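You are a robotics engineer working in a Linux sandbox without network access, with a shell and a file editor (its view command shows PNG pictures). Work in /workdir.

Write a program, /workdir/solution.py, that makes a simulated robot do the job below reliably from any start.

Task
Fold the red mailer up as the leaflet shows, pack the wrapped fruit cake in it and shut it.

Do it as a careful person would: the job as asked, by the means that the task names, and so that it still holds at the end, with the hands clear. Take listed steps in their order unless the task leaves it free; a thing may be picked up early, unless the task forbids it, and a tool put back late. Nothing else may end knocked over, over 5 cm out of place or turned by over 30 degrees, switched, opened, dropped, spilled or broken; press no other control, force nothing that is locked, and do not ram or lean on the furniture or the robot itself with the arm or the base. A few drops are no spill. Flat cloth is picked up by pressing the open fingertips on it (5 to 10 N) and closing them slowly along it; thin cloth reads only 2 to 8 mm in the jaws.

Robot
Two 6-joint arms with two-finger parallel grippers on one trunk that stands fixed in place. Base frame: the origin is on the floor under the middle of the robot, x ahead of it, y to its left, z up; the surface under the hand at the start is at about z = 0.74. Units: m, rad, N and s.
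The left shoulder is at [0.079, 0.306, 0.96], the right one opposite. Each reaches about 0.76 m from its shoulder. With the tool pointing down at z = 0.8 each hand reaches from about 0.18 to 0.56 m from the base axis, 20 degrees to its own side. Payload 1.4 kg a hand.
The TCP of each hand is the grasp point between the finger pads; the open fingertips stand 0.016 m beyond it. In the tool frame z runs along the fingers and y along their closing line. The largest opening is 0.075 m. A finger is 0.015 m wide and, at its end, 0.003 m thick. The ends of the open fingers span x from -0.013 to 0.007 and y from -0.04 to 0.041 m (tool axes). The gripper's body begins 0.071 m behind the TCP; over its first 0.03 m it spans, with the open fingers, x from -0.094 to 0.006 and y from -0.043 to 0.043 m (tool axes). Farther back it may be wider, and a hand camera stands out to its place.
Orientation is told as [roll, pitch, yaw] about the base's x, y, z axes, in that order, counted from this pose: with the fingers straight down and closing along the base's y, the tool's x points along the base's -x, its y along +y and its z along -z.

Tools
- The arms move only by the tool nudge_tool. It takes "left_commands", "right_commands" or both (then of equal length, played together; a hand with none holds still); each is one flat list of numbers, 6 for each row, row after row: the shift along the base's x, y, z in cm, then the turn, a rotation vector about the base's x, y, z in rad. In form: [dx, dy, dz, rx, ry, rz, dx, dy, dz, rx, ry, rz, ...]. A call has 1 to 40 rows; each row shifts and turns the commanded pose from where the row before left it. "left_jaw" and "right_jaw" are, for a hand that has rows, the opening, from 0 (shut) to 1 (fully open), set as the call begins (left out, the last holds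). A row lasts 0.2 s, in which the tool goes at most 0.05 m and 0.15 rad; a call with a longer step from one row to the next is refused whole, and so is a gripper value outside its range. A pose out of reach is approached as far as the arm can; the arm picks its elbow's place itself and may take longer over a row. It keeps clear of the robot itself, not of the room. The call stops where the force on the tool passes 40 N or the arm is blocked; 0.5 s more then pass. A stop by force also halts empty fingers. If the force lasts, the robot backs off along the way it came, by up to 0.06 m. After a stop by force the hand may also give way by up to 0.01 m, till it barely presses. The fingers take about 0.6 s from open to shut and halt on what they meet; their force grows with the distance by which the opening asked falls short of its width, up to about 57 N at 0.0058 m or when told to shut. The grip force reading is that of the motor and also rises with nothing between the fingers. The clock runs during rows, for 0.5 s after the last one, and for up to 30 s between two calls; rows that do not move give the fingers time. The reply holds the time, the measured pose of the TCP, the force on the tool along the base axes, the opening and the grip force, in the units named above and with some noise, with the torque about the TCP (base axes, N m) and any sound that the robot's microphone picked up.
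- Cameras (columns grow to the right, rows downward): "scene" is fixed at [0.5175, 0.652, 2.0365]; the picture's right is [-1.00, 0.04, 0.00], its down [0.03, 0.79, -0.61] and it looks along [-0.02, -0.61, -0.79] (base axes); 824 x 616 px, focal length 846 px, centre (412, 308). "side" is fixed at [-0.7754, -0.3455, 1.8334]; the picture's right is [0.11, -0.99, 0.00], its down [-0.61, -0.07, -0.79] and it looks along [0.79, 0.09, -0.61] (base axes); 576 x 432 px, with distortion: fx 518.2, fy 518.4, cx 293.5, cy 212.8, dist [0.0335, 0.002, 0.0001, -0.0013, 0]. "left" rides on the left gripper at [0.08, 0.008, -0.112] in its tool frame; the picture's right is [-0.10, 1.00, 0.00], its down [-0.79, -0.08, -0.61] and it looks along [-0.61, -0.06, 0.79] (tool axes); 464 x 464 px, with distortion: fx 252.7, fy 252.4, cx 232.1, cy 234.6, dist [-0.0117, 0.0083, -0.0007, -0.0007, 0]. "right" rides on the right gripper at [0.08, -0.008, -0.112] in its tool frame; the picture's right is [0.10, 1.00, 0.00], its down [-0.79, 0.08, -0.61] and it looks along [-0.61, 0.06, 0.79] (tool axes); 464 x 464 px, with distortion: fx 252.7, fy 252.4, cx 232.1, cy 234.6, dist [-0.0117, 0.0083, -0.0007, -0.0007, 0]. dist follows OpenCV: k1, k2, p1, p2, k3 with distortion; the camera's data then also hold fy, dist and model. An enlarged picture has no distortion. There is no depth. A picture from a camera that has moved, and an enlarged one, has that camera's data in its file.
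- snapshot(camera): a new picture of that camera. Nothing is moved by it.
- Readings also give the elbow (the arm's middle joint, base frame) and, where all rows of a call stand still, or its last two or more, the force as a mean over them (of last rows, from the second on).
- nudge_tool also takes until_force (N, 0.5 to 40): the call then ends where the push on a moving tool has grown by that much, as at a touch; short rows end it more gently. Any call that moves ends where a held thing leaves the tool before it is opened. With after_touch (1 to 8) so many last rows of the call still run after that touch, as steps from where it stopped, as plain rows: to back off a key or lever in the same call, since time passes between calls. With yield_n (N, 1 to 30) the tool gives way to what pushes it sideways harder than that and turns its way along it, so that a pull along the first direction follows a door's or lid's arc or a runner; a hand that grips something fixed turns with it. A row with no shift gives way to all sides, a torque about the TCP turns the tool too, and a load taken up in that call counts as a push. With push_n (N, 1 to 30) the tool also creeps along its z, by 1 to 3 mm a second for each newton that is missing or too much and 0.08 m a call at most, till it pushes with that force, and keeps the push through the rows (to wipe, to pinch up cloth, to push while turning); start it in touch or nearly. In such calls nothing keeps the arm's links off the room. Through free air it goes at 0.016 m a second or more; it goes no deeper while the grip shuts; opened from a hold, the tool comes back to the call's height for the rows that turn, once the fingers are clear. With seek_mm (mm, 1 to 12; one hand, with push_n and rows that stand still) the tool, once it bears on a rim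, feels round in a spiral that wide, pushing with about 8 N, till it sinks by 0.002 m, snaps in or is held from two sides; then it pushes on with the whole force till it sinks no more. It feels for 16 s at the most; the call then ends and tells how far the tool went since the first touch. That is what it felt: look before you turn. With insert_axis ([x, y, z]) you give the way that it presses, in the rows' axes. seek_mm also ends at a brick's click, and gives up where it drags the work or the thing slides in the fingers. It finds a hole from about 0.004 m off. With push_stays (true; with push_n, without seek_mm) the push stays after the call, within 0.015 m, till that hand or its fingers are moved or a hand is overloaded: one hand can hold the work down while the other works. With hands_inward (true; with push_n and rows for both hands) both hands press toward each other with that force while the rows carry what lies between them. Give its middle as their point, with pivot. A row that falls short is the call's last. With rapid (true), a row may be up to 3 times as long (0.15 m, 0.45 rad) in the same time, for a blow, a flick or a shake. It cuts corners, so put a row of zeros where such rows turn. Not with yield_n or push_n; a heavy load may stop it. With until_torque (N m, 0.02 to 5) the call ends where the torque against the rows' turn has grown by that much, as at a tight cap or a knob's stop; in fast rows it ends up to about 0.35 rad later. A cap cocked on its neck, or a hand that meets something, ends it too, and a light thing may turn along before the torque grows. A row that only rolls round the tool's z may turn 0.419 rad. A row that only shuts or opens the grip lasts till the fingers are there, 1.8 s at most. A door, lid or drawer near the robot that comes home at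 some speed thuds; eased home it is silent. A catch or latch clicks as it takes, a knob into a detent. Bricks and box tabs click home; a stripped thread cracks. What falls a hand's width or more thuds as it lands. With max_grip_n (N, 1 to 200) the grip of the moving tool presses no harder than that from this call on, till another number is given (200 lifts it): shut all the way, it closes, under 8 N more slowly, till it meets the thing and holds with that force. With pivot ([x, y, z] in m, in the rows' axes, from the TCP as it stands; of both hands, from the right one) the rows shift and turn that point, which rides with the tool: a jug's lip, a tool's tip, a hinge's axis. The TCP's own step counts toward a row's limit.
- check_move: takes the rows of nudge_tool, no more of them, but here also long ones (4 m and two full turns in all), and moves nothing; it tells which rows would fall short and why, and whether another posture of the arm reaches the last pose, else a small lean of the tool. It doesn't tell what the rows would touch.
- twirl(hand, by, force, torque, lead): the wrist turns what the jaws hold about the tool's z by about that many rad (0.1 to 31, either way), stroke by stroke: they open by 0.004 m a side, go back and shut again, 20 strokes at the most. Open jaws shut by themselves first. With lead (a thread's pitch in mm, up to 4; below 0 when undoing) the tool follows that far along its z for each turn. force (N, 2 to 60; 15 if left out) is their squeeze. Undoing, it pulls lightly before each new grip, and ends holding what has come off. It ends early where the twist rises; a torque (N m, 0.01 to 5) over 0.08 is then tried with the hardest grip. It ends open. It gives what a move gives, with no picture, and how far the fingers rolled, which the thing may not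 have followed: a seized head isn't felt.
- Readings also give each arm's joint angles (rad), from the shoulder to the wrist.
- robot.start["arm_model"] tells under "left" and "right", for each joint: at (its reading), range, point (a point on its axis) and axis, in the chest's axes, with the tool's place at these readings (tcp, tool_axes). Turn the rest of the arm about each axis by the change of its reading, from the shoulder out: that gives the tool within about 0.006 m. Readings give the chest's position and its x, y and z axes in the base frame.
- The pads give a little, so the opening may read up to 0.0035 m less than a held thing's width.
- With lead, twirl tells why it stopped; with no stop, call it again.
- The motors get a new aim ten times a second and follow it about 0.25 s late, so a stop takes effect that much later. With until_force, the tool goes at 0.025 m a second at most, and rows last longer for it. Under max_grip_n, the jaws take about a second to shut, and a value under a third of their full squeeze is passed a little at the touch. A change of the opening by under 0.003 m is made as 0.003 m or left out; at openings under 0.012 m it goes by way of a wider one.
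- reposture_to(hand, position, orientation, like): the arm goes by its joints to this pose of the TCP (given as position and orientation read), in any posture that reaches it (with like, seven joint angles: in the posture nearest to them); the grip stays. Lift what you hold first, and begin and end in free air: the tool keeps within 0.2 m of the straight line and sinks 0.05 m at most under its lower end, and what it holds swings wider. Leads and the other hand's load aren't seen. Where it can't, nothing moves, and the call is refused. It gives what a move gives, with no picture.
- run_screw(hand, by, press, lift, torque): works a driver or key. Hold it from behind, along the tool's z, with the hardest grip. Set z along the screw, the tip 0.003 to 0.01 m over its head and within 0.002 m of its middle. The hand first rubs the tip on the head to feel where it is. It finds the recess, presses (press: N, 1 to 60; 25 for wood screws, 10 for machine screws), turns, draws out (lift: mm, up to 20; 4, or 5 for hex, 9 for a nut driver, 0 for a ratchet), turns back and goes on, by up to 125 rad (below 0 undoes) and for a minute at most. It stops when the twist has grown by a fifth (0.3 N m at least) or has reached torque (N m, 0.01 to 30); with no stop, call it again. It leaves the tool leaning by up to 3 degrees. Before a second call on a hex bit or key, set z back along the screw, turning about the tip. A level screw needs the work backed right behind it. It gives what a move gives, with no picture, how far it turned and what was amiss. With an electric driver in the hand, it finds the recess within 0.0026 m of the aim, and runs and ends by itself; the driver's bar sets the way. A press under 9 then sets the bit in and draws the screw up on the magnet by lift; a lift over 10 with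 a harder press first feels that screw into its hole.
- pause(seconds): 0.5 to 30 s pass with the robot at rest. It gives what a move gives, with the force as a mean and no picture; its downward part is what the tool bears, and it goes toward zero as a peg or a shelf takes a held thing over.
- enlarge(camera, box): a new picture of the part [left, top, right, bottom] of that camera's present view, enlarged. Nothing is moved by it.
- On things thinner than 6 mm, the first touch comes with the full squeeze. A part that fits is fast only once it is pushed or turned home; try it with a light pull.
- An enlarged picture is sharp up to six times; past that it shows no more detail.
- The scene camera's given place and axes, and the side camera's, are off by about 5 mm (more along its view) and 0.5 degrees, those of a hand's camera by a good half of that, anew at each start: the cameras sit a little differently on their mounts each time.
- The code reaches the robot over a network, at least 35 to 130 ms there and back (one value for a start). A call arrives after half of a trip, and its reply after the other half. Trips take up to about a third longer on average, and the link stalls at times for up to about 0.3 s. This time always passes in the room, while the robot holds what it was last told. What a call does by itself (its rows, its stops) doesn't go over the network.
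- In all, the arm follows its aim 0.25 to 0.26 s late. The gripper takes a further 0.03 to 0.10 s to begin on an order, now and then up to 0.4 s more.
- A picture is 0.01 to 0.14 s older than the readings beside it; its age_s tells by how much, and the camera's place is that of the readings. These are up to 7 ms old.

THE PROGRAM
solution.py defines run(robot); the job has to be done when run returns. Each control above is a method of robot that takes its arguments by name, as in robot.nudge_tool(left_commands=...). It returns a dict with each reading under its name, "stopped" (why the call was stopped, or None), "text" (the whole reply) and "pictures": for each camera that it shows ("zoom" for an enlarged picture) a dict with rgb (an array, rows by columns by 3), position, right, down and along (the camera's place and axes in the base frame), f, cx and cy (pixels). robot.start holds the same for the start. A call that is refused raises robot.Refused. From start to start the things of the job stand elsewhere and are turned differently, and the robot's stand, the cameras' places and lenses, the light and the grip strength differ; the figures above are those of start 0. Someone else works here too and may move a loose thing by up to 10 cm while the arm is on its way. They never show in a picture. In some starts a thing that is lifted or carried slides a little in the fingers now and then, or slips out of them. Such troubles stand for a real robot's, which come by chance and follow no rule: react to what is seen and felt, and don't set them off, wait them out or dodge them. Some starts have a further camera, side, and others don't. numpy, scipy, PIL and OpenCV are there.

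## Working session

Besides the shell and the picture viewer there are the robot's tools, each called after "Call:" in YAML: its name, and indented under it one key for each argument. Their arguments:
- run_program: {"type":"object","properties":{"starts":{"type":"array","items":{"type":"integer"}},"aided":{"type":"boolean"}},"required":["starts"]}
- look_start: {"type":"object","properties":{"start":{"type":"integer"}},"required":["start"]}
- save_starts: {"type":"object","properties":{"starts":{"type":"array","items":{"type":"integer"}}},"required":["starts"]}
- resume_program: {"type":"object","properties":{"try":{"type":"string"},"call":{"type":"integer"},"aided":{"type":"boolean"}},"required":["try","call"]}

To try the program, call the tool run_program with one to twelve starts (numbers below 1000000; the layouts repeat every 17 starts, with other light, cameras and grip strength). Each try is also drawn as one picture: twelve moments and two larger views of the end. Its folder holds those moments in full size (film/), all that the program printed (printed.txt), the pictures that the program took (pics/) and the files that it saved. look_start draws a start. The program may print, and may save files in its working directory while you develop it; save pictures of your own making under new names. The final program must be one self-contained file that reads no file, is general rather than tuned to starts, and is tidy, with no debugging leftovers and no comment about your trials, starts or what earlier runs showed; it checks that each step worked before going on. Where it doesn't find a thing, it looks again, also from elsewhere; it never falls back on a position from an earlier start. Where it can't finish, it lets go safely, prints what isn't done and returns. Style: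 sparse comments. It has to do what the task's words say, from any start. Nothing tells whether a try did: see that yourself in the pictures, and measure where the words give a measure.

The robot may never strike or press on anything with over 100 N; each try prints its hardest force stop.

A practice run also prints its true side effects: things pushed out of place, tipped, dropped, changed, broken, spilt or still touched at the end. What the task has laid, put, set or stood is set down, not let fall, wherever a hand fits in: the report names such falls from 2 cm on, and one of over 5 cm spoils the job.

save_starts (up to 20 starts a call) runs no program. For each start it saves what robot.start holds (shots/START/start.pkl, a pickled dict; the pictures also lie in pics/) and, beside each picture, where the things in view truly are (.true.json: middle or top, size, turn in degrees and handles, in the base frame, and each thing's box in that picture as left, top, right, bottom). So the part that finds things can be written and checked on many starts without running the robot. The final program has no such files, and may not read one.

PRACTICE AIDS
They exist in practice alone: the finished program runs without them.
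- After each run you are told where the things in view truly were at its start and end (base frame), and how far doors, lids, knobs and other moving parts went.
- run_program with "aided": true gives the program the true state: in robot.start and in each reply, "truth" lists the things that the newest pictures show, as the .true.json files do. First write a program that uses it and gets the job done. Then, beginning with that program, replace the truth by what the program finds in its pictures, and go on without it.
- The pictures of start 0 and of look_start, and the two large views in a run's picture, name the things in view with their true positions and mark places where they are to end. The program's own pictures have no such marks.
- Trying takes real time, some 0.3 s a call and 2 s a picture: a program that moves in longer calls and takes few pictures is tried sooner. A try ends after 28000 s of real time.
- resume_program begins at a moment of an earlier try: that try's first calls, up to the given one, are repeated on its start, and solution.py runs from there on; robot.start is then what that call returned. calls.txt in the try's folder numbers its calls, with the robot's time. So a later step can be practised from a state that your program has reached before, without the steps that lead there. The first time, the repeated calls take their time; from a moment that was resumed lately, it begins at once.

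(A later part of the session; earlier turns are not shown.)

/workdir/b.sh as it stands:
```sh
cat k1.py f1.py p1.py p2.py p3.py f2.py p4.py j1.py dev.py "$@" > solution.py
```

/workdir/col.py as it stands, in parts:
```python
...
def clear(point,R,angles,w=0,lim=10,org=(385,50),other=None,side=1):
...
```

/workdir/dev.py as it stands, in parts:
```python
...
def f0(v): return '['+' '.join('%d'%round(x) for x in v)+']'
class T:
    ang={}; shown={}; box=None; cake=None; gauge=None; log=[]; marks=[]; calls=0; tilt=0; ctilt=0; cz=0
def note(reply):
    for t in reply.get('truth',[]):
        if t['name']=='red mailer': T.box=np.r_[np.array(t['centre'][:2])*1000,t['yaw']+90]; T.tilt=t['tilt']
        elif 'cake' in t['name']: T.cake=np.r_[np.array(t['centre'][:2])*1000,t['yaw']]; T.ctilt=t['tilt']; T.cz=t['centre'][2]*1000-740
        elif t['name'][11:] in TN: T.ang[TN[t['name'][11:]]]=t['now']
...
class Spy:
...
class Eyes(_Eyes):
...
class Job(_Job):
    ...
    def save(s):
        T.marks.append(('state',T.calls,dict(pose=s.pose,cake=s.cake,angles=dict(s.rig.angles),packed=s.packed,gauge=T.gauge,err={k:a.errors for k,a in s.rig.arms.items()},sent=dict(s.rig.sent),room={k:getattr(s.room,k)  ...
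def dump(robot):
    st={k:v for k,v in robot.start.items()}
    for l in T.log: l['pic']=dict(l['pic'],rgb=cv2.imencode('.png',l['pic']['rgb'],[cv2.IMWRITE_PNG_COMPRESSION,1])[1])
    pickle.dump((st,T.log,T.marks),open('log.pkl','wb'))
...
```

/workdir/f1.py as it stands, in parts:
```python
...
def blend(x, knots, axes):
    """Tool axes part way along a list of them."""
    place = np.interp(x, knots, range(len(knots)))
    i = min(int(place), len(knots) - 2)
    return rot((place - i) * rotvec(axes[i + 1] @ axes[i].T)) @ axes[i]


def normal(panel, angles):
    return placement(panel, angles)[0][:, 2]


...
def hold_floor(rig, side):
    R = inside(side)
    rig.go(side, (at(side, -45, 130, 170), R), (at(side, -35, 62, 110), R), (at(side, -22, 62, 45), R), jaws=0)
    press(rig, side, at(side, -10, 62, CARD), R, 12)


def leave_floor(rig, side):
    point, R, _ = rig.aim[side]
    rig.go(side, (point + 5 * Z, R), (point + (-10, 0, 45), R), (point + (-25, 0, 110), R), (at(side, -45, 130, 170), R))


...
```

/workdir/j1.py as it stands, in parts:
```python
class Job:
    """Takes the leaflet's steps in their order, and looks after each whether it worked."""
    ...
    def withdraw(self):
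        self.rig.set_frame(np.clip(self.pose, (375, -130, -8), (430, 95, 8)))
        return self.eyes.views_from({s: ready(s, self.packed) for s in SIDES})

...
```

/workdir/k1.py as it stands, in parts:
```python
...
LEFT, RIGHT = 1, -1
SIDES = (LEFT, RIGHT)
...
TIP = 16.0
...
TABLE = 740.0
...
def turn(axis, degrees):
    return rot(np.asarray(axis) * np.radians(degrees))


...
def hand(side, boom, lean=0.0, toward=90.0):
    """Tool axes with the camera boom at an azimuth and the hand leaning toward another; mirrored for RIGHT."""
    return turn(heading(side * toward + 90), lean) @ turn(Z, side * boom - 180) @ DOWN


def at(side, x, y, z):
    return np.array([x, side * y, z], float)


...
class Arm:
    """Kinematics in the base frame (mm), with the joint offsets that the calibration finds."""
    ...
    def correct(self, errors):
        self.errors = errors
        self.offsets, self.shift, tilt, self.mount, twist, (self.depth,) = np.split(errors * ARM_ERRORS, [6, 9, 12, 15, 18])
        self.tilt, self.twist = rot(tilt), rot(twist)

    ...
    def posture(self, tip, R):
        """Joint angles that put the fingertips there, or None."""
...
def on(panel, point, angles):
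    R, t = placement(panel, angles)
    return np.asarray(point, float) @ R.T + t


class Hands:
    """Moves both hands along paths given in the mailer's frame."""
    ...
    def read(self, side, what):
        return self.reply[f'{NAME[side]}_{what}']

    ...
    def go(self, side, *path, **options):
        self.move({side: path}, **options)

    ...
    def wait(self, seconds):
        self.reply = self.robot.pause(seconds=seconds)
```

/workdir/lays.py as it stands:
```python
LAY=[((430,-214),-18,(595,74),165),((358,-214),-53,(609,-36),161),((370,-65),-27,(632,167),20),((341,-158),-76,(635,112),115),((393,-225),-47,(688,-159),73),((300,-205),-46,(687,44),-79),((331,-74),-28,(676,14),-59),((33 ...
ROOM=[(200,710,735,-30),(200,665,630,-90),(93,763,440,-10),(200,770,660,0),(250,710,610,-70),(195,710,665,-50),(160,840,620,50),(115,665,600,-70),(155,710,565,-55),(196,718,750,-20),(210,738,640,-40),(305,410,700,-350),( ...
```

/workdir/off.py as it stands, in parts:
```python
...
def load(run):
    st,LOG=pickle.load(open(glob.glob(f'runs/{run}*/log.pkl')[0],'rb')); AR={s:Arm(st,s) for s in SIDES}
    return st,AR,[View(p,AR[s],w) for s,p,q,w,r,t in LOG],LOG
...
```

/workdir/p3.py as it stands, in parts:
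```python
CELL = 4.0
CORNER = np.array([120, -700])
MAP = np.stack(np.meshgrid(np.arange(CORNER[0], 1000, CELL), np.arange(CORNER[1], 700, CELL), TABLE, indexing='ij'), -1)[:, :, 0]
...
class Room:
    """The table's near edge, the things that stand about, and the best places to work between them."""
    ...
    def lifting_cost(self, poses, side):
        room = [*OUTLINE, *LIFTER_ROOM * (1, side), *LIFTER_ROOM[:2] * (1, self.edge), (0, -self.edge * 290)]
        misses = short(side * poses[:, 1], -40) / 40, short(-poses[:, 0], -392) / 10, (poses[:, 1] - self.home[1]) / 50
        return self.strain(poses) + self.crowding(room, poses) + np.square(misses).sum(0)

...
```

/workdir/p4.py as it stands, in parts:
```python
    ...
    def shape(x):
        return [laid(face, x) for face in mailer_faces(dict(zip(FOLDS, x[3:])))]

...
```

```bash
cd /workdir && for d in runs/05[0-4]_start2; do echo $d; cut -c1-200 $d/printed.txt | head -40; done; cat old/phys/s4.py
```

```text
runs/050_start2
gripped r[-65 -66 28] e[-3 2 2] F[0 1 0] w2.1/56 box[-2 0 2] 0/0 Lr=80 Rfe=86 Li=99 fr=88 Rbe=81 Lo=90 Lfe=90 Ro=6 Lbe=90 ba=88
upright r[-65 -65 27] e[-3 3 2] F[0 -2 2] w2.1/56
rolled r[-62 -83 46] e[-1 4 4] F[-1 1 11] w1.9/56 box[-2 -14 55] 0/30 fr=90 Ro=30
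rolled r[-61 -109 53] e[1 4 5] F[-1 -3 9] w1.9/56 box[-1 -59 99] -1/65 Rfe=88 Rbe=87 Ro=65
back r[-64 -66 28] e[-3 2 3] F[0 -2 0] w1.9/56 box[-3 1 2] 0/0 Rfe=86 Rbe=82 Ro=34
let go r[-63 -66 101] e[-1 2 0] F[-1 -3 1] w30.1/0 box[-3 1 1] 0/0
press l[-23 64 -1] e[-10 2 -3] F[-3 1 28] w0.0/40 box[1 0 1] 0/0
TROUBLE outside stopped in row 8 (right hand): the force on the tool passed its limit at 45 N (the readings are from after the stop); the commanded pose is now the measured one r[-11 -260 14] e[0 0 0]
Traceback (most recent call last):
  File "solution.py", line 570, in run
    roll_side(M, s)
    ~~~~~~~~~^^^^^^
  File "solution.py", line 540, in roll_side
    M.go(side, (np.r_[path[0][0][:2], 130], path[0][1]), path[0], jaws=gap, tag='outside')
    ~~~~^^^^^^^^^^^^^^^^^^^^^^^^^^^^^^^^^^^^^^^^^^^^^^^^^^^^^^^^^^^^^^^^^^^^^^^^^^^^^^^^^^
  File "solution.py", line 244, in go
    self.move({side: path}, **options)
    ~~~~~~~~~^^^^^^^^^^^^^^^^^^^^^^^^^
  File "solution.py", line 285, in move
    try: Hands.move(s,paths,**k)
         ~~~~~~~~~~^^^^^^^^^^^^^
  File "solution.py", line 241, in move
    raise Trouble(self.reply['stopped'] or 'an arm fell short of its aim')
<run_path>.Trouble: stopped in row 8 (right hand): the force on the tool passed its limit at 45 N (the readings are from after the stop); the commanded pose is now the measured one
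runs/051_start2
press l[-22 64 -1] e[-9 2 -3] F[-4 1 29] w0.0/40 box[1 0 1] 0/0 Lr=80 Lfe=90 Lo=90 Ro=34 Rfe=86 Li=99 Rbe=82 fr=91 ba=88
outside r[-7 -258 21] e[1 0 -1] F[1 0 1] w48.0/0
roll r[-6 -98 53] e[2 -5 1] F[1 0 4] w48.0/0 Ri=18 Rr=100 Ro=90 Rfe=90 Rbe=90
close r[-4 -87 40] e[4 2 3] F[-1 0 3] w44.2/0 Ri=28
close r[-4 -91 32] e[4 1 4] F[-1 -1 5] w34.2/1 Ri=44
close r[-4 -97 28] e[4 1 3] F[0 0 2] w24.5/1 Ri=59
close r[-4 -99 28] e[4 3 2] F[-2 -2 3] w19.8/18 Ri=77 Rr=87
squeeze r[-4 -100 28] e[4 5 2] F[0 -1 6] w16.6/29 Ri=90 Rr=78
   90.2 78.2 89.6 tab [32.0 -88.1 3.3]
ease r[-4 -100 29] e[4 5 3] F[-1 -2 1] w15.8/25 Ri=94 Rr=76
   90.4 75.6 93.5 tab [32.0 -89.6 3.3]
TROUBLE slide stopped in row 2 (left hand): the force on the tool passed its limit at 40 N (the readings are from after the stop); the commanded pose is now the measured one r[-5 -104 29] e[0 0 0] F[0
Traceback (most recent call last):
  File "solution.py", line 563, in run
    roll_side(M, s)
    ~~~~~~~~~^^^^^^
  File "solution.py", line 546, in roll_side
    M.go(side, (at(side, -8, 105, 26), R), (at(side, -8, 105, 12), R, -2 * Z), jaws=9.5, step=3, tag='slide'); st(M, side)
    ~~~~^^^^^^^^^^^^^^^^^^^^^^^^^^^^^^^^^^^^^^^^^^^^^^^^^^^^^^^^^^^^^^^^^^^^^^^^^^^^^^^^^^^^^^^^^^^^^^^^^^^^^
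  File "solution.py", line 244, in go
    self.move({side: path}, **options)
    ~~~~~~~~~^^^^^^^^^^^^^^^^^^^^^^^^^
  File "solution.py", line 285, in move
    try: Hands.move(s,paths,**k)
         ~~~~~~~~~~^^^^^^^^^^^^^
  File "solution.py", line 241, in move
    raise Trouble(self.reply['stopped'] or 'an arm fell short of its aim')
<run_path>.Trouble: stopped in row 2 (left hand): the force on the tool passed its limit at 40 N (the readings are from after the stop); the commanded pose is now the measured one
runs/052_start2
press l[-16 63 2] e[-6 1 -1] F[-2 1 15] w0.0/40 box[0 0 1] 0/0 Lr=80 Lo=90 Ro=34 Rfe=86 Li=99 Lbe=90 Rbe=82 fr=91 ba=88
outside r[-7 -258 21] e[1 1 -1] F[0 0 1] w48.0/0 box[1 0 1] 0/0
roll r[-7 -98 53] e[1 -5 1] F[1 0 4] w48.0/0 Ri=18 Rr=100 Ro=90 Rfe=90 Rbe=90
close r[-5 -86 36] e[3 2 1] F[0 1 3] w44.2/0 Ri=30
close r[-3 -90 24] e[5 2 2] F[0 0 3] w37.0/1 Ri=48
close r[-4 -95 20] e[4 1 3] F[0 0 2] w27.4/1 Ri=60
squeeze r[-5 -104 21] e[3 0 2] F[1 0 4] w8.3/56 Ri=109 Rr=71
   89.9 71.1 109.1 tab [32.0 -102.1 2.8]
ease r[-5 -105 20] e[3 0 1] F[0 0 0] w13.4/0 Rr=69
   89.9 69.4 109.1 tab [32.0 -100.3 3.0]
slide r[-5 -104 17] e[3 1 5] F[-1 -2 10] w10.2/7
   89.9 69.4 109.3 tab [32.0 -100.5 3.0]
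up r[-7 -106 87] e[1 -1 -3] F[0 1 -1] w26.1/0
   89.9 69.4 109.3 tab [32.0 -100.5 3.0]
click r[-3 -103 67] e[0 0 0] F[-2 -2 24] w0.0/42
   89.9 69.5 109.1 tab [32.0 -100.4 3.0]
off r[-26 -103 120] e[-1 0 0] F[1 1 -1] w0.0/41
runs/053_start2
press l[-16 63 2] e[-6 1 -1] F[-2 1 15] w0.0/40 box[0 0 1] 0/0 Lr=80 Lo=90 Ro=34 Rfe=86 Li=99 Lbe=90 Rbe=82 fr=91 ba=88
outside r[-8 -259 21] e[0 0 -1] F[-1 0 1] w48.0/0 box[1 0 1] 0/0
roll r[-6 -98 52] e[2 -4 0] F[0 -1 4] w48.0/0 Ri=18 Rr=100 Ro=90 Rfe=90 Rbe=90
close r[-4 -86 37] e[4 2 2] F[0 0 3] w44.2/0 Ri=30
close r[-5 -91 24] e[3 1 2] F[-1 -1 4] w34.7/1 Ri=49
close r[-3 -94 20] e[5 2 3] F[0 0 2] w29.0/1 Ri=58
TROUBLE squeeze stopped in row 2 (left hand): the force on the tool passed its limit at 40 N (the readings are from after the stop); the commanded pose is now the measured one r[-4 -99 21] e[0 0 0] F[
Traceback (most recent call last):
  File "solution.py", line 563, in run
    roll_side(M, s)
    ~~~~~~~~~^^^^^^
  File "solution.py", line 544, in roll_side
    M.go(side, (at(side, -8, 104, 19), R), jaws=0, hold=3, tag='squeeze'); st(M, side)
    ~~~~^^^^^^^^^^^^^^^^^^^^^^^^^^^^^^^^^^^^^^^^^^^^^^^^^^^^^^^^^^^^^^^^^
  File "solution.py", line 244, in go
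    self.move({side: path}, **options)
    ~~~~~~~~~^^^^^^^^^^^^^^^^^^^^^^^^^
  File "solution.py", line 285, in move
    try: Hands.move(s,paths,**k)
         ~~~~~~~~~~^^^^^^^^^^^^^
  File "solution.py", line 241, in move
    raise Trouble(self.reply['stopped'] or 'an arm fell short of its aim')
<run_path>.Trouble: stopped in row 2 (left hand): the force on the tool passed its limit at 40 N (the readings are from after the stop); the commanded pose is now the measured one
runs/054_start2
press l[-16 63 2] e[-6 1 -1] F[-2 1 15] w0.0/40 box[0 0 1] 0/0 Lr=80 Lo=90 Ro=34 Rfe=86 Li=99 Lbe=90 Rbe=82 fr=91 ba=88
outside r[-8 -259 21] e[0 0 -1] F[-1 0 1] w48.0/0 box[1 0 1] 0/0
roll r[-6 -98 52] e[2 -4 0] F[0 -1 4] w48.0/0 Ri=18 Rr=100 Ro=90 Rfe=90 Rbe=90
close r[-4 -86 37] e[4 2 2] F[0 0 3] w44.2/0 Ri=30
close r[-5 -91 24] e[3 1 2] F[-1 -1 4] w34.7/1 Ri=49
close r[-3 -94 20] e[5 2 3] F[0 0 2] w29.0/1 Ri=58
squeeze r[-3 -97 21] e[5 7 2] F[1 2 3] w8.5/52 box[2 9 5] 0/2 Ri=108 Rr=72
   89.9 72.3 107.9 tab [32.0 -102.0 2.6]
ease r[-2 -97 21] e[6 8 2] F[0 2 3] w9.3/6 box[2 8 4] 0/2
   89.9 73.0 107.2 tab [32.0 -102.0 2.6]
slide r[-3 -98 13] e[5 7 2] F[-1 0 9] w9.3/7 box[2 8 3] 0/1 Ri=98 Rr=82 <heard: click, click>
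   89.7 81.8 98.5 tab [32.0 -101.9 1.6]
up r[-8 -106 90] e[0 -1 0] F[0 -1 0] w26.2/0 box[2 7 1] 0/0
   89.6 81.7 97.5 tab [32.0 -100.7 1.6]
click r[-5 -104 65] e[-2 -1 -2] F[0 0 14] w0.0/39
   89.6 81.7 97.5 tab [32.0 -100.7 1.6]
off r[-24 -102 119] e[1 0 -1] F[1 0 0] w0.0/39


def inside(side):
    return hand(side, 180, 24, 180)


def hold_floor(M, side):
    M.go(side, ((-35, side * 62, 110), inside(side)), ((-22, side * 62, 45), inside(side)), jaws=0, max_grip_n=200)
    press(M, side, -10, side * 62, inside(side), 12)


def leave_floor(M, side):
    point, R, _ = M.aim[side]
    M.go(side, (point + 5 * Z, R), (point + (-10, 0, 45), R), (point + (-25, 0, 110), R))


def crease_side(M, side, top=64):
    """Rolls the mailer over the foot of a side wall, so that the table bends that wall up."""
    grip, R = take_front(M, side, 68, -12, 200)
    hinge, upright = at(side, 0, 108.2, 0), turn(Y, 90 - M.ang['front'])
    foot = np.array([-61.5, 0, 1.5])
    grip, R = foot + upright @ (grip - foot), upright @ R

    def rolled(angle, moment):
        roll = turn(X, -side * angle)
        point = hinge + roll @ (grip - hinge)
        return point, roll @ R, push(-4 * Z, hinge - point + 30 * -X * 0) * (1, 1, 1, 1, 0, 0) + np.r_[0, 0, 0, -side * 0.17 * moment, 0, 0]

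    M.go(side, rolled(0, 0), tag='upright')
    for a0, a1 in ((8, 30), (38, top)):
        M.go(side, *[rolled(a, 1) for a in np.linspace(a0, a1, 4)], tag='rolled')
    M.wait(8)
    M.go(side, *[rolled(a, a > 40) for a in np.linspace(top - 8, 0, 8)], (grip, R), tag='back')
    M.grip(side, 30)
    M.go(side, (grip + 75 * Z, R), tag='let go')


def roll_path(side):
    """The inner fingertip's way over the top of a side wall, with the force it needs."""
    for a in (25, 35, 47, 60, 75, 88):
        s, c = np.sin(np.radians(a)), np.cos(np.radians(a))
        yield at(side, -8, 108 + 125 * c + np.interp(a, [25, 35, 60], [14, 0, 4]), 125 * s - 20), 1.3 * (a > 30) * at(side, 0, -1, c)
    for a in (0, 20, 40, 60, 80, 100, 115):
        s, c = np.sin(np.radians(a)), np.cos(np.radians(a))
        yield at(side, -8, 106 - 41 * s + 3 * c, 66 + 41 * c + 3 * s), 3.7 * at(side, 0, -c, -s)


def roll_side(M, side, gap=48):
    R, half = inside(side), at(side, 0, gap / 2 + 1.5, 0)
    path = []
    for i, (point, force) in enumerate(roll_path(side)):
        lean = turn(X, -side * np.interp(i, [2, 6], [25, 0]))
        path.append((point + lean @ half, lean @ R, push(force, -lean @ half)))
    M.go(side, (np.r_[path[0][0][:2], 130], path[0][1]), path[0], jaws=gap, tag='outside')
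    M.go(side, *path[1:], step=20, tag='roll')
    for w, z in ((44, 35), (37, 22), (29, 17)):
        M.go(side, (at(side, -8, 110.5 - w / 2, z), R), jaws=w, tag='close')
    M.go(-side, (M.aim[-side][0] + 14 * Z, None))
    M.go(side, (at(side, -8, 104, 19), R), jaws=0, max_grip_n=55, hold=4, tag='squeeze'); st(M, side)
    M.go(side, (at(side, -8, 105, 19), R), jaws=0, max_grip_n=5, hold=3, tag='ease'); st(M, side)
    M.go(side, (at(side, -8, 105, 11), R, -6 * Z), step=2, hold=2, tag='slide'); st(M, side)
    M.go(side, (at(side, -8, 105, 12), R), (at(side, -8, 105, 90), R), jaws=26, max_grip_n=200, tag='up'); st(M, side)
    M.go(side, (at(side, -3, 102.5, 80), R), jaws=0, hold=2)
    M.go(side, (at(side, -3, 102.5, 69), R), (at(side, -3, 102.5, 67), R, -11 * Z), step=5, hold=2, tag='click'); st(M, side)
    M.go(side, (at(side, -3, 102.5, 72), R), (at(side, -25, 102.5, 120), R), tag='off')


def st(M, s):
    a = M.ang; print('   %.1f %.1f %.1f' % tuple(a.get((k, s), 0) for k in ('outer', 'rim', 'inner')), 'tab', f1(on(('inner', s), (32, s * 242, 1.5), a)))
```

View /workdir/runs/068_start2/film.png

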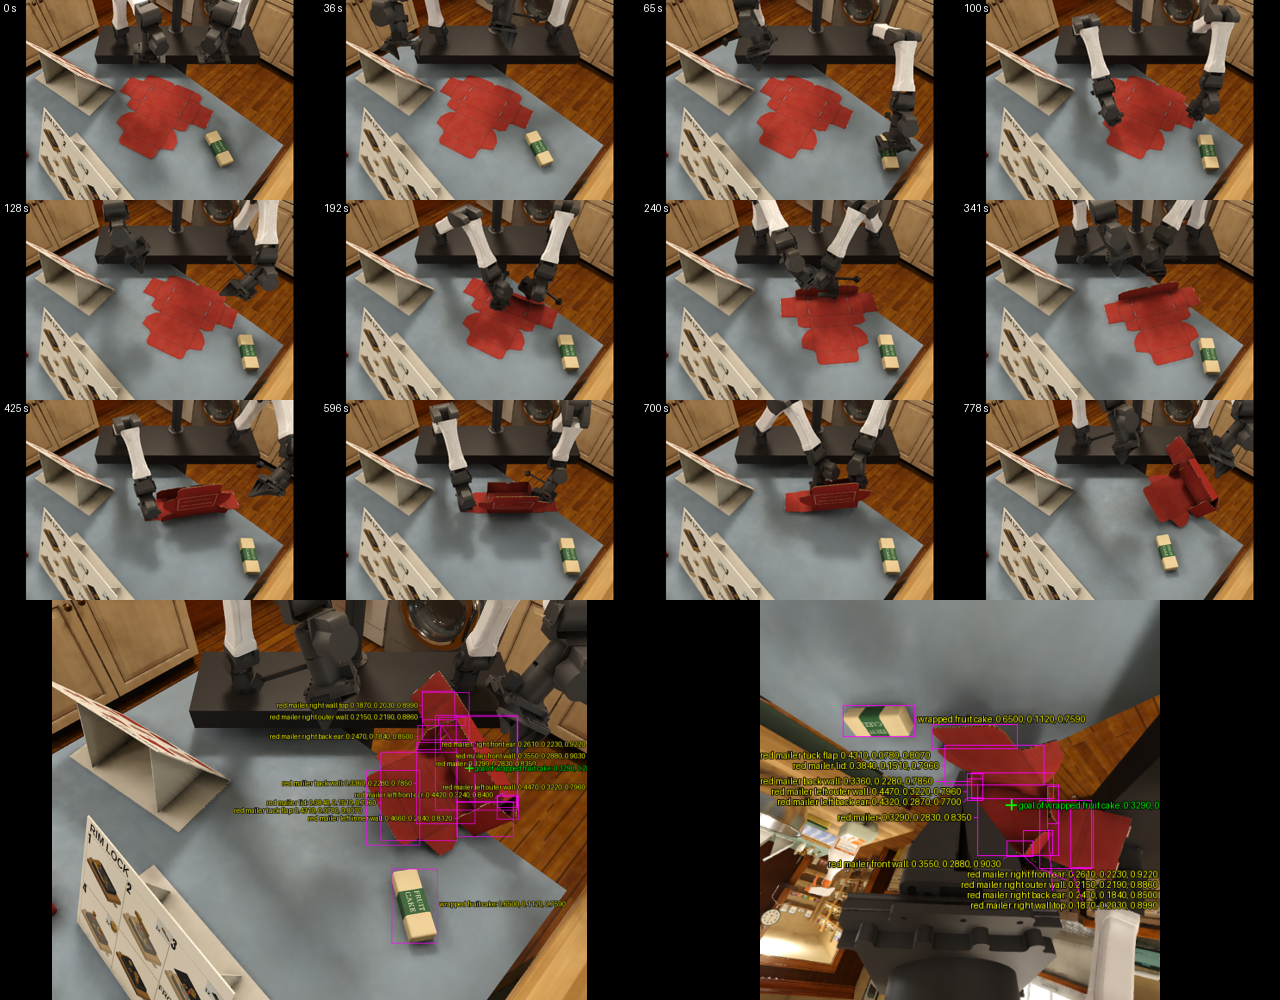

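```bash
cd /workdir && sed -n 1,39p runs/068_start2/printed.txt | cut -c1-200; sed -n '220,226p' runs/068_start2/calls.txt | cut -c1-120; cat off.py; cat col.py rec.py dry.py
```

```text
cal 5/6 [367.7 -79.3 -29.9] true [370. -65. -27.] rms 0.75
cal 8/9 [366.7 -72.7 -28.8] true [370. -65. -27.] rms 0.70
   cake ('[633 150 18]', (6, 694, 1084), '[-2.3 -0.5 -0.5]')
room -46.5 99 [371 60 -28] [392 39 0] [392 48 0] right
> park_cake #28 t46
   cake ('[635 155 19]', (1, 97, 110), '[-0.8 4.0 0.8]')
   cake ('[635 155 19]', (1, 94, 106), '[-1.0 4.3 0.8]')
   shifted l[58 110 35] e[-2 0 3] F[-1 -1 -3] w55.0 box[-328 -128 -48]/0 cake[59 106 -21]/0
   left cake l[36 119 109] e[1 0 -1] F[1 0 0] w75.0
look #42 bad 0.000 [368 -74 -29] err [1.5 -1.1 -0.1]
   cake None
> slide #42 t70
   press l[466 113 1] e[-3 5 -2] F[1 0 14] w0.0
   press r[476 -275 0] e[-5 -2 -3] F[1 0 13] w0.0
   dragged l[471 243 2] e[3 -1 -2] F[0 -4 10] w0.0 r[483 -147 1] e[-4 -10 -3] F[-1 -6 11] w0.0 box[373 33 -29]/0
look #52 bad 0.000 [372 35 -28] err [0.2 0.6 0.0]
   cake ('[652 279 -3]', (1, 91, 141), '[-3.2 4.7 -0.3]')
> slide #52 t88
   press l[465 222 2] e[-4 3 -2] F[-3 0 10] w0.0
   press r[484 -165 0] e[-5 -2 -3] F[1 1 11] w0.0
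   dragged l[467 244 2] e[-2 0 -1] F[0 -4 9] w0.0 r[482 -141 1] e[-5 -4 -3] F[0 -4 9] w0.0 box[373 51 -29]/0
look #62 bad 0.000 [372 53 -28] err [-0.6 1.4 0.7]
   cake ('[651 281 -7]', (1, 95, 141), '[-4.6 6.8 -4.5]')
cal 16/16 [366.3 -71.8 -28.6] [369.1 52.0 -27.8] true [372.  59. -27.] rms 0.85
room -46.5 98 [371 60 -28] [392 39 0] [392 48 0] right
look #100 bad 0.000 [370 52 -28] err [1.2 -0.2 -0.1]
   cake ('[649 278 -8]', (1, 74, 126), '[0.5 -1.9 -6.2]')
> fold_front_wall 1 160 #100 t164
   press r[19 5 -5] e[-1 -10 -6] F[-1 -5 27] w0.0
   edge l[-124 82 -19] e[-1 4 -1] F[-8 2 6] w0.0
   arc l[-34 79 25] e[-18 1 1] F[-4 1 10] w0.0 Lfe=-9 Rfe=-9 fr=139
   off l[-77 79 49] e[0 1 0] F[0 -1 0] w0.0 Lfe=-1 Rfe=-1 fr=83
   front done l[-76 80 109] e[2 2 -1] F[1 1 0] w0.0 r[22 14 107] e[2 -1 -3] F[-1 -1 -1] w0.0
look #112 bad 0.000 [372 53 -28] err [2.1 0.6 -0.5] fr=87(83)
   cake ('[652 275 -2]', (1, 90, 136), '[3.2 -4.8 -0.7]')
> slide #112 t200
   carried l[-51 3 25] e[0 1 -1] F[-1 0 0] w2.2 box[25 -5 28]/1
   let go l[-65 10 96] e[1 0 -3] F[0 0 -1] w28.3
look #122 bad 0.000 [392 37 -1] err [0.5 0.7 -0.7] fr=88(82)
220 427.9 s nudge_tool
221 431.5 s nudge_tool
222 431.6 s snapshot
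223 431.8 s snapshot
224 437.1 s nudge_tool
225 437.9 s nudge_tool
226 439.9 s nudge_tool
import pickle,time,sys,glob
for f in ('k1.py','f1.py','p1.py','p2.py'): exec(open(f).read())
from lays import *
np.set_printoptions(precision=1,suppress=True,linewidth=200)
def load(run):
    st,LOG=pickle.load(open(glob.glob(f'runs/{run}*/log.pkl')[0],'rb')); AR={s:Arm(st,s) for s in SIDES}
    return st,AR,[View(p,AR[s],w) for s,p,q,w,r,t in LOG],LOG
def show(v,faces=None,thing='mailer'):
    im=np.clip(v.rgb[...,::-1],0,255).astype('u1').copy(); im[v.hidden]=im[v.hidden]*0.6+(90,0,0)
    if faces is not None:
        for p in v.project(np.vstack(faces)[v.contour(faces)]): cv2.circle(im,(int(p[0]),int(p[1])),3,(0,255,0),-1)
    return im
def sheet(ims,cols=4,w=380):
    ims=[cv2.resize(i,(w,int(w*i.shape[0]/i.shape[1])),interpolation=cv2.INTER_AREA) for i in ims]
    while len(ims)%cols: ims.append(ims[0]*0)
    cv2.imwrite('v/m.png',np.vstack([np.hstack(ims[k:k+cols]) for k in range(0,len(ims),cols)]))
def surveyed(run,n=12):
    st,LOG=pickle.load(open(glob.glob(f'runs/{run}*/log.pkl')[0],'rb')); AR={s:Arm(st,s) for s in SIDES}; i=int(run.split('start')[1])%17
    V=[View(st['pictures'][NAME[s]],AR[s],75) for s in SIDES]+[View(p,AR[s],w) for s,p,q,w,r,t in LOG[:n]]; pose=np.array((*LAY[i][0],LAY[i][1]),float); S=[]
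    for v in V:
        f=sight_blank(v,pose) or sight_blank(v,search([v],BLANK_PATTERN,pose,(90,90,8),(15,15,4))[0])
        if f: S.append((v,*f,0))
    FT=[([v for v in V if v.arm is a][0],find_fingertips([v for v in V if v.arm is a])) for a in AR.values()]
    p=calibrate(list(AR.values()),S,FT,pose[None])[0]
    for v in V: v.place()
    return i,AR,V,p
"""clearances of the hand from the card; exec after k1"""
def hand_points(w=0.0):
    P=[]
    for z in np.r_[np.arange(16,-62,-3.0)]:
        t=np.interp(-z,[-16,10,48,62],[3,7,25,27]); x0=np.interp(-z,[-16,30,47],[-6,-50,-95])
        for x in np.linspace(x0,6,max(3,int((6-x0)/4))):
            for sg in (1,-1):
                for y in (w/2,w/2+t): P.append((x,sg*y,z))
    hy=max(43,w/2+30)
    for x in np.linspace(-94,6,21):
        for y in np.linspace(-hy,hy,19):
            for z in (-62,-72,-82): P.append((x,y,z))
    for z in np.arange(-82,-190,-6):
        for a in np.arange(0,6.28,0.25): P.append((-44+32*np.cos(a),32*np.sin(a),z))
    for x in np.arange(-15,100,5):
        for y in (-18,0,18) if x>65 else (-6,6):
            for z in (-97,-111,-125): P.append((x,y,z))
    return np.array(P)-(0,0,16)
BALL=np.array([v for v in np.random.RandomState(0).randn(160,3)]); BALL/=np.linalg.norm(BALL,axis=1)[:,None]
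def wrist_points(side,p,R,orgs=((385,-50),(385,85))):
    o=[np.zeros((0,3))]
    for org in orgs:
        q=AR[side].solve(np.r_[org,740]+np.array(p,float),R)
        if q is None: continue
        P=AR[side].chain(q)[2]-np.r_[org,740]
        o+=[P[4]+52*BALL,P[3]+45*BALL,P[5]+40*BALL,P[3]*.75+P[2]*.25+38*BALL]
    return np.vstack(o)
def sn(k): return k if isinstance(k,str) else 'RL'[k[1]>0]+' '+k[0]
def poly_dist(Q,poly):
    poly=np.array(poly,float); a=poly; b=np.roll(poly,-1,0); d=b-a
    t=np.clip(((Q[:,None]-a)*d).sum(2)/np.maximum((d*d).sum(1),1e-9),0,1); D=np.linalg.norm(Q[:,None]-a-t[...,None]*d,axis=2).min(1)
    cr=((a[:,1]>Q[:,None,1])!=(b[:,1]>Q[:,None,1]))&(Q[:,None,0]<a[:,0]+(Q[:,None,1]-a[:,1])*d[:,0]/np.where(d[:,1]==0,1e-9,d[:,1]))
    return np.where(cr.sum(1)%2==1,0,D)
def clear(point,R,angles,w=0,lim=10,org=(385,50),other=None,side=1):
    H=hand_points(w); W=H@R.T+point; o=[]
    V=wrist_points(side,point,R); W=np.vstack([W,V]); H=np.vstack([H,0*V-999])
    for k in PANELS:
        Q,t=placement(k,angles); L=(W-t)@Q; near=np.abs(L[:,2]-1.5)<lim+2
        if not near.any(): continue
        d=np.hypot(poly_dist(L[near,:2],PANELS[k][3]),np.maximum(np.abs(L[near,2]-1.5)-1.5,0)); i=d.argmin()
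        if d[i]<lim:
            up=-H[near][d<d[i]+0.7,2]; o.append('%s %.0f@%d-%d'%(sn(k),d[i],up.min(),up.max()))
    if W[:,2].min()<lim: o.append('table %.0f@%d'%(W[:,2].min(),-H[W[:,2].argmin(),2]))
    B=W[H[:,0]>-900]+np.r_[org,0]; d=np.hypot(np.maximum(B[:,0]-170,0),np.maximum(np.abs(B[:,2]-100)-25,0)).min()
    if d<lim+10: o.append('shelf %.0f'%d)
    if other is not None:
        from scipy.spatial import cKDTree
        d=cKDTree(hand_points(other[2] if len(other)>2 else 0)@other[1].T+other[0]).query(W)[0].min()
        if d<40: o.append('OTHER %.0f'%d)
    return '; '.join(o)
def reach(side,p,R): return worst(side,p,R)
from scipy.spatial import cKDTree
def card_cloud(angles,keys):
    P=[]
    for k in keys:
        poly=np.array(PANELS[k][3],float); lo,hi=poly.min(0),poly.max(0)
        G=np.stack(np.meshgrid(np.arange(lo[0],hi[0],3.),np.arange(lo[1],hi[1],3.)),-1).reshape(-1,2); G=G[poly_dist(G,poly)==0]
        E=np.vstack([np.linspace(a,b,int(np.linalg.norm(a-b)/2)+2) for a,b in zip(poly,np.roll(poly,-1,0))])
        G=np.vstack([G,E]); P.append(on(k,np.c_[G,np.full(len(G),1.5)],angles))
    return np.vstack(P)
def candidates(booms=range(45,271,15),leans=(0,12,24,34,44,54,62),step=20):
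    return [(b,l,t) for b in booms for l in leans for t in (range(0,360,step) if l else [90])]
def best_path(side,way,w=0,cands=None,smooth=0.06,want=16,extra=None,free=22,wt=4):
    """way: list of (point, angles, target panels, other hand or None)"""
    C=cands or candidates(); RS=np.array([hand(side,*c) for c in C]); H=hand_points(w); H=H[np.r_[np.arange(0,len(H),4)]]; up=-H[:,2]
    cost=[]
    for n,(p,angles,target,other) in enumerate(way):
        T=cKDTree(card_cloud(angles,[k for k in PANELS if k not in target])); T2=cKDTree(card_cloud(angles,target)) if target else None
        T3=cKDTree(hand_points(other[2] if len(other)>2 else 0)@other[1].T+other[0]) if other else None
        c=np.full(len(C),1e3)
        for i,R in enumerate(RS):
            W=H@R.T+p
            if W[up>8,2].min()<3: continue
            m=99
            for o,psi in POSES[::-1]:
                m=min(m,mp(side,p,R,o,psi))
                if m<5: break
            if m<5: continue
            need=np.minimum(want,4+up*0.25)
            v=max(0,(need-T.query(W,distance_upper_bound=30)[0]+1.5).max())**2/8+max(0,18-m)**2/30+max(0,(need-W[:,2]).max())**2/8
            if T2: v+=max(0,(np.minimum(want,wt+(up-free)*0.2)-T2.query(W,distance_upper_bound=30)[0]+1.5)[up>free].max())**2/6
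            if T3: v+=max(0,30-T3.query(W,distance_upper_bound=40)[0].min())**2/30
            v+=max(0,20-np.hypot(np.maximum(W[:,0]+375-170,0),np.maximum(np.abs(W[:,2]-100)-25,0)).min())**2/10
            V=wrist_points(side,p,R)[::2]; v+=max(0,want-min(T.query(V,distance_upper_bound=30)[0].min(),T2.query(V,distance_upper_bound=30)[0].min() if T2 else 99))**2/8
            c[i]=v+C[i][1]*0.004+(extra(n,R) if extra else 0)
        cost.append(c)
    q=Rotation.from_matrix(RS).as_quat(); D=(2*np.degrees(np.arccos(np.clip(np.abs(q@q.T),0,1)))*smooth)**2/3
    acc=cost[0]; back=[]
    for c in cost[1:]:
        S=acc[:,None]+D; back.append(S.argmin(0)); acc=S.min(0)+c
    i=acc.argmin(); out=[i]
    for b in back[::-1]: i=b[i]; out.append(i)
    out=out[::-1]
    for i,c,(p,angles,target,other) in zip(out,cost,way): print(np.round(p),C[i],'cost %.1f'%c[i],'reach',reach(side,p,RS[i]),clear(p,RS[i],angles,w,lim=14,other=other,side=side))
    return [C[i] for i in out]
"""records the whole folding job in the box frame with ideal arms"""
import pickle,sys
for f in ('k1.py','f1.py','col.py'): exec(open(f).read())
np.set_printoptions(precision=0,suppress=True,linewidth=200)
ST=pickle.load(open('shots/2/start.pkl','rb')); AR={s:Arm(ST,s) for s in SIDES}
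def ready(s,high=False): return (at(s,25,215,275),hand(s,90,40,112)) if high else (at(s,25,178,275),hand(s,90,26,120))
class Rec:
    def __init__(s): s.angles=dict.fromkeys(PANELS,0.); s.aim={k:(*ready(k),np.zeros(6)) for k in SIDES}; s.w={k:0 for k in SIDES}; s.log=[]
    def move(s,paths,jaws=None,tag=None,**k):
        for h,path in paths.items():
            if jaws is not None: s.w[h]=jaws
            for p,R,*w in path:
                a=s.aim[h]; s.aim[h]=(a[0] if p is None else np.array(p,float),a[1] if R is None else R,np.r_[w[0],0,0,0][:6] if w else np.zeros(6))
                s.log.append((s.step,tag,h,a,s.aim[h],s.w[h],s.aim[-h],s.w[-h]))
    def go(s,h,*p,**k): s.move({h:p},**k)
    def grip(s,h,w,*a,**k): s.w[h]=w
    def wait(s,t): pass
    def opening(s,h): return 3
def record(edge=LEFT,lifter=LEFT,top=LEFT):
    r=Rec(); S={}; e=edge
    ears=lambda s:{('front ear',s):85,('back ear',s):85}; lock=lambda s:{('outer',s):90,('rim',s):81,('inner',s):98}
    for name,f,a,new in (('front',fold_front_wall,(e,160),{'front':86}),('lift',lift_back_wall,(lifter,),{'back':42}),('back',crease_back_wall,(e,150),{'back':88}),
        ('earsA',fold_ears,(-e,e),ears(-e)),('earsB',fold_ears,(e,e),{**ears(e),'front':78,'back':78}),('square',square_walls,(e,0),{'front':86,'back':86}),
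        ('creaseA',crease_side,(e,),{('outer',e):33}),('rollA',roll_side,(e,),lock(e)),('creaseB',crease_side,(-e,),{('outer',-e):33}),('rollB',roll_side,(-e,),{**lock(-e),'front':89,'back':89}),
        ('wingL',fold_wing,(LEFT,152),{('wing',LEFT):90}),('wingR',fold_wing,(RIGHT,152),{('wing',RIGHT):90}),('flap',crease_flap,(top,114),{'flap':62,'lid':-4}),('lid',crease_lid,(top,),{'lid':50}),('tuck',tuck_flap,(top,),{'lid':90,'flap':90})):
        r.step=name; before=dict(r.angles); f(r,*a); r.angles.update(new); S[name]=(before,dict(r.angles))
        r.move({s:[ready(s,name in('rollB','wingL','wingR','flap'))] for s in SIDES},tag='READY')
    return r.log,S
def between(a,b,n):
    for f in np.linspace(0,1,n+1)[1:]: yield a[0]+f*(b[0]-a[0]),rot(f*rotvec(b[1]@a[1].T))@a[1]
def margins(log,x,y,psi):
    T=turn(Z,psi); o={}
    for step,tag,h,a,b,w,*_ in log:
        q=AR[h].posture(np.r_[x,y,740]+T@b[0],T@b[1])
        if q is not None: q=q+AR[h].give(q,(b[2].reshape(2,3)@T.T).ravel())
        m=-30 if q is None else np.degrees(AR[h].margin(q)); k='READY' if tag=='READY' else step
        if m<o.get(k,(99,))[0]: o[k]=(m,tag,h,b[0],None if q is None else np.argmin(np.minimum(q-AR[h].limits[:,0],AR[h].limits[:,1]-q)))
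    return o
if __name__=='__main__':
    log,S=record()
    for pose in ((390,-120,-5),(390,-50,-5),(390,30,-5),(390,110,-5),(375,-120,-15),(405,0,0),(400,90,5)):
        print(pose,*['\n    %s %.0f %s %s %s j%s'%(k,*v) for k,v in margins(log,*pose).items() if v[0]<7])
"""dry run of the whole job with ideal arms and make-believe perception: python3 dry.py LAYOUT"""
import sys,pickle,io,contextlib
for f in 'k1 f1 p1 p2 p3 f2 p4 j1'.split(): exec(open(f+'.py').read())
from lays import *
src=open('syn.py').read(); exec(src[src.index('def frame'):src.index('def cloud')])
np.set_printoptions(precision=0,suppress=True,linewidth=200)
class Fake:
    def __init__(s,i):
        s.start=pickle.load(open(f'shots/{i}/start.pkl','rb')); s.arm={k:Arm(s.start,k) for k in SIDES}; s.n=0; s.t=0; s.width=3
        s.r={k:v for k,v in s.start.items() if k not in('pictures','arm_model')}; s.r.update(text='',stopped=None); s.pts=[]
    def nudge_tool(s,**k):
        s.n+=1
        for h in SIDES:
            n=NAME[h]; rows=np.reshape(k.get(n+'_commands',[]),(-1,6)); assert len(rows)<=40
            p=np.array(s.r[n+'_position'])*1000; R=Rotation.from_euler('xyz',s.r[n+'_orientation']).as_matrix()@DOWN; q=None
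            for w in rows:
                assert np.linalg.norm(w[:3])<=5 and np.linalg.norm(w[3:])<=.15
                p,R=p+w[:3]*10,rot(w[3:])@R; q=s.arm[h].posture(p+TIP*R[:,2],R)
                if q is None or s.arm[h].margin(q)<0: print('  BEYOND',n,s.n,p,None if q is None else '%.1f'%np.degrees(s.arm[h].margin(q)))
            s.r[n+'_position']=p/1000; s.r[n+'_orientation']=Rotation.from_matrix(R@DOWN).as_euler('xyz')
            if q is not None: j=np.zeros(7); j[JOINTS]=q; s.r[n+'_joint angles']=j
            if n+'_jaw' in k: s.r[n+'_opening']=max(k[n+'_jaw']*.075,.055 if k['max_grip_n']==5 else .003)
        s.t+=.5+.2*max(len(k.get(NAME[h]+'_commands',[])) for h in SIDES)/6; return dict(s.r)
    def pause(s,seconds): s.t+=seconds; return dict(s.r)
_move=Hands.move
Hands.move=lambda s,paths,tag=None,**k:_move(s,paths,**k)
def dry(i):
    global find_cake,find_mailer,table_votes,Room
    room,pose,cake=synth(i); R=Fake(i); job=Job(R); E=job.eyes
    E.view=lambda side:None
    def survey(): E.overview(); E.poses=[pose]; E.circle(laid(50*X,pose))
    E.survey=survey; E.sight=lambda v:len(v); job.map_room=lambda:setattr(job,'room',room)
    find_cake=lambda v,c,r:(cake if job.cake is None else job.cake).copy()
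    find_mailer=lambda v,p,a,o:(0,p,{**a,**o})
    t=job.try_to
    def try_to(action,*a,**k):
        t(action,*a,**k); n=action.__name__
        if n in('park_cake','pack_cake') and not job.packed: print(' cake',job.cake,end='')
        if n=='slide': print(' box',job.pose,end='')
    job.try_to=try_to
    _turn=turn_cake
    def turned(rig):
        _turn(rig); print(' turned',end=''); job.cake=job.cake+(0,0,-40 if job.cake[1]<10 else 40)
    globals()['turn_cake']=turned
    print(i,end=':')
    try:
        for part in (job.set_out, job.raise_ends, job.turn_in_ears, job.lock_sides, job.pack, job.shut): part()
        print(' DONE calls',R.n,'t %.0f'%R.t)
    except Trouble as e: print(' GAVE UP',e)
    globals()['turn_cake']=_turn
for i in sys.argv[1:]: dry(int(i))
```

```bash
cd /workdir && mkdir -p old/ctx9 && cp k1.py f1.py p1.py p2.py p3.py f2.py p4.py j1.py dev.py x1.py old/ctx9/ && python3 - <<'E'
s=open('dev.py').read()
s=s.replace("""room={k:getattr(s.room,k) for k in ('angle','offset','edge','home','lifter','goals')})))""","""room={k:getattr(s.room,k) for k in ('angle','offset','edge','home','lifter','goals')},field=np.float16(s.room.clear(MAP[...,:2])),truth=(T.box,T.cake,dict(T.ang)),extra={k:v for k,v in s.__dict__.items() if k not in('rig','eyes','room')})))""")
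s=s.replace("""    st={k:v for k,v in robot.start.items()}
""","""    st=T.start or dict(robot.start)
""").replace("class T:\n    ang={};","class T:\n    start=None; ang={};")
s+='''def resumed(robot,run,call):
    import glob
    st,_,marks=pickle.load(open(glob.glob(f'/workdir/runs/{run}*/log.pkl')[0],'rb')); S=[m[2] for m in marks if m[0]=='state' and m[1]==call][-1]
    T.start=st; T.calls=call; T.gauge=S['gauge']; job=Job.__new__(Job); spy=Spy(robot)
    if 'truth' in S: T.box,T.cake,T.ang=S['truth']; T.shown=dict(T.ang); note(robot.start)
    rig=job.rig=Hands.__new__(Hands); rig.robot=spy; rig.reply=robot.start; rig.clicks=0; rig.angles=dict(S['angles']); rig.arms={s:Arm(st,s) for s in SIDES}
    for s in SIDES: rig.arms[s].correct(S['err'][s])
    job.eyes=Eyes(spy,rig); job.__dict__.update(S.get('extra',{})); job.pose,job.cake,job.packed=S['pose'],S['cake'],S['packed']
    r=job.room=Room.__new__(Room); r.__dict__.update(S['room']); F=np.float32(S.get('field',np.full(MAP.shape[:2],200.)))
    r.clear=lambda points: ndimage.map_coordinates(F,np.moveaxis(points-CORNER,-1,0)/CELL,order=1,mode='nearest')
    r.costs={'edge':r.edge_cost,'lift':lambda poses:r.lifting_cost(poses,r.lifter),'work':r.work_cost}
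    rig.origin,rig.axes=np.r_[job.pose[:2],TABLE],turn(Z,job.pose[2]); rig.sent=dict(S['sent'])
    rig.aim={}
    for s in SIDES:
        tcp,R=rig.sent[s]; tip,R=rig.arms[s].pose(rig.arms[s].posture(tcp+TIP*R[:,2],R)); rig.aim[s]=(rig.axes.T@(tip-rig.origin),rig.axes.T@R,np.zeros(6))
    return job
def play(robot,job,*parts):
    try:
        for part in parts: part()
        print('DONE')
    except Trouble as e: print('GAVE UP',e)
    except SystemExit: pass
    finally:
        try: job.save()
        except Exception: pass
        dump(robot)
'''
open('dev.py','w').write(s)
E
cat > x1.py <<'E'


def run(robot):
    job = Job(Spy(robot))
    play(robot, job, job.set_out, job.raise_ends, job.turn_in_ears, job.lock_sides, job.pack, job.shut)
E
cat > x2.py <<'E'


def ear_test(rig, side, x0, y0):
    def pose(angle, moment=1.0):
        ear = ('back ear', side); angles = {**rig.angles, ear: angle}
        R = blend(angle, [0, 70, 140], [hand(side, 200, 54, 108), hand(side, 208, 54, 118), hand(side, 222, 54, 138)])
        x = 61.5 + np.interp(angle, [40, 100], [x0, 32]); y = np.interp(angle, [40, 100], [y0, 141])
        return on(ear, at(side, x, y, -4), angles), R, moment * 2.1 * normal(ear, angles)
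    start, R, _ = pose(0, 0); start = start + 30 * X
    rig.go(side, *[(p, R) for p in [at(side, 30, 195, 110), at(side, start[0], 178, 70), at(side, start[0], 165, 25), start]], jaws=0, tag='at ear')
    for a in (-10, 0, 10, 20, 30, 40, 55, 70, 100, 130, 160):
        rig.go(side, pose(a, np.interp(a, [-10, 10], [0, 1])), tag='a%d' % a); print('      ', '%.1f %.1f' % (T.ang['back'], T.ang['back ear', side]))
    rig.wait(6)
    path = [pose(a, np.interp(a, [85, 160], [0, 1])) for a in np.linspace(150, 80, 6)]
    point, R, _ = path[-1]
    rig.go(side, *path, (point - 75 * R[:, 2], R), tag='off')


def run(robot):
    job = resumed(robot, '068', 223); rig = job.rig
    def a():
        hold_floor(rig, LEFT); ear_test(rig, RIGHT, 12, 148); leave_floor(rig, LEFT); job.withdraw()
    play(robot, job, a)
E
sh b.sh x2.py
```

```text
(no output)
```

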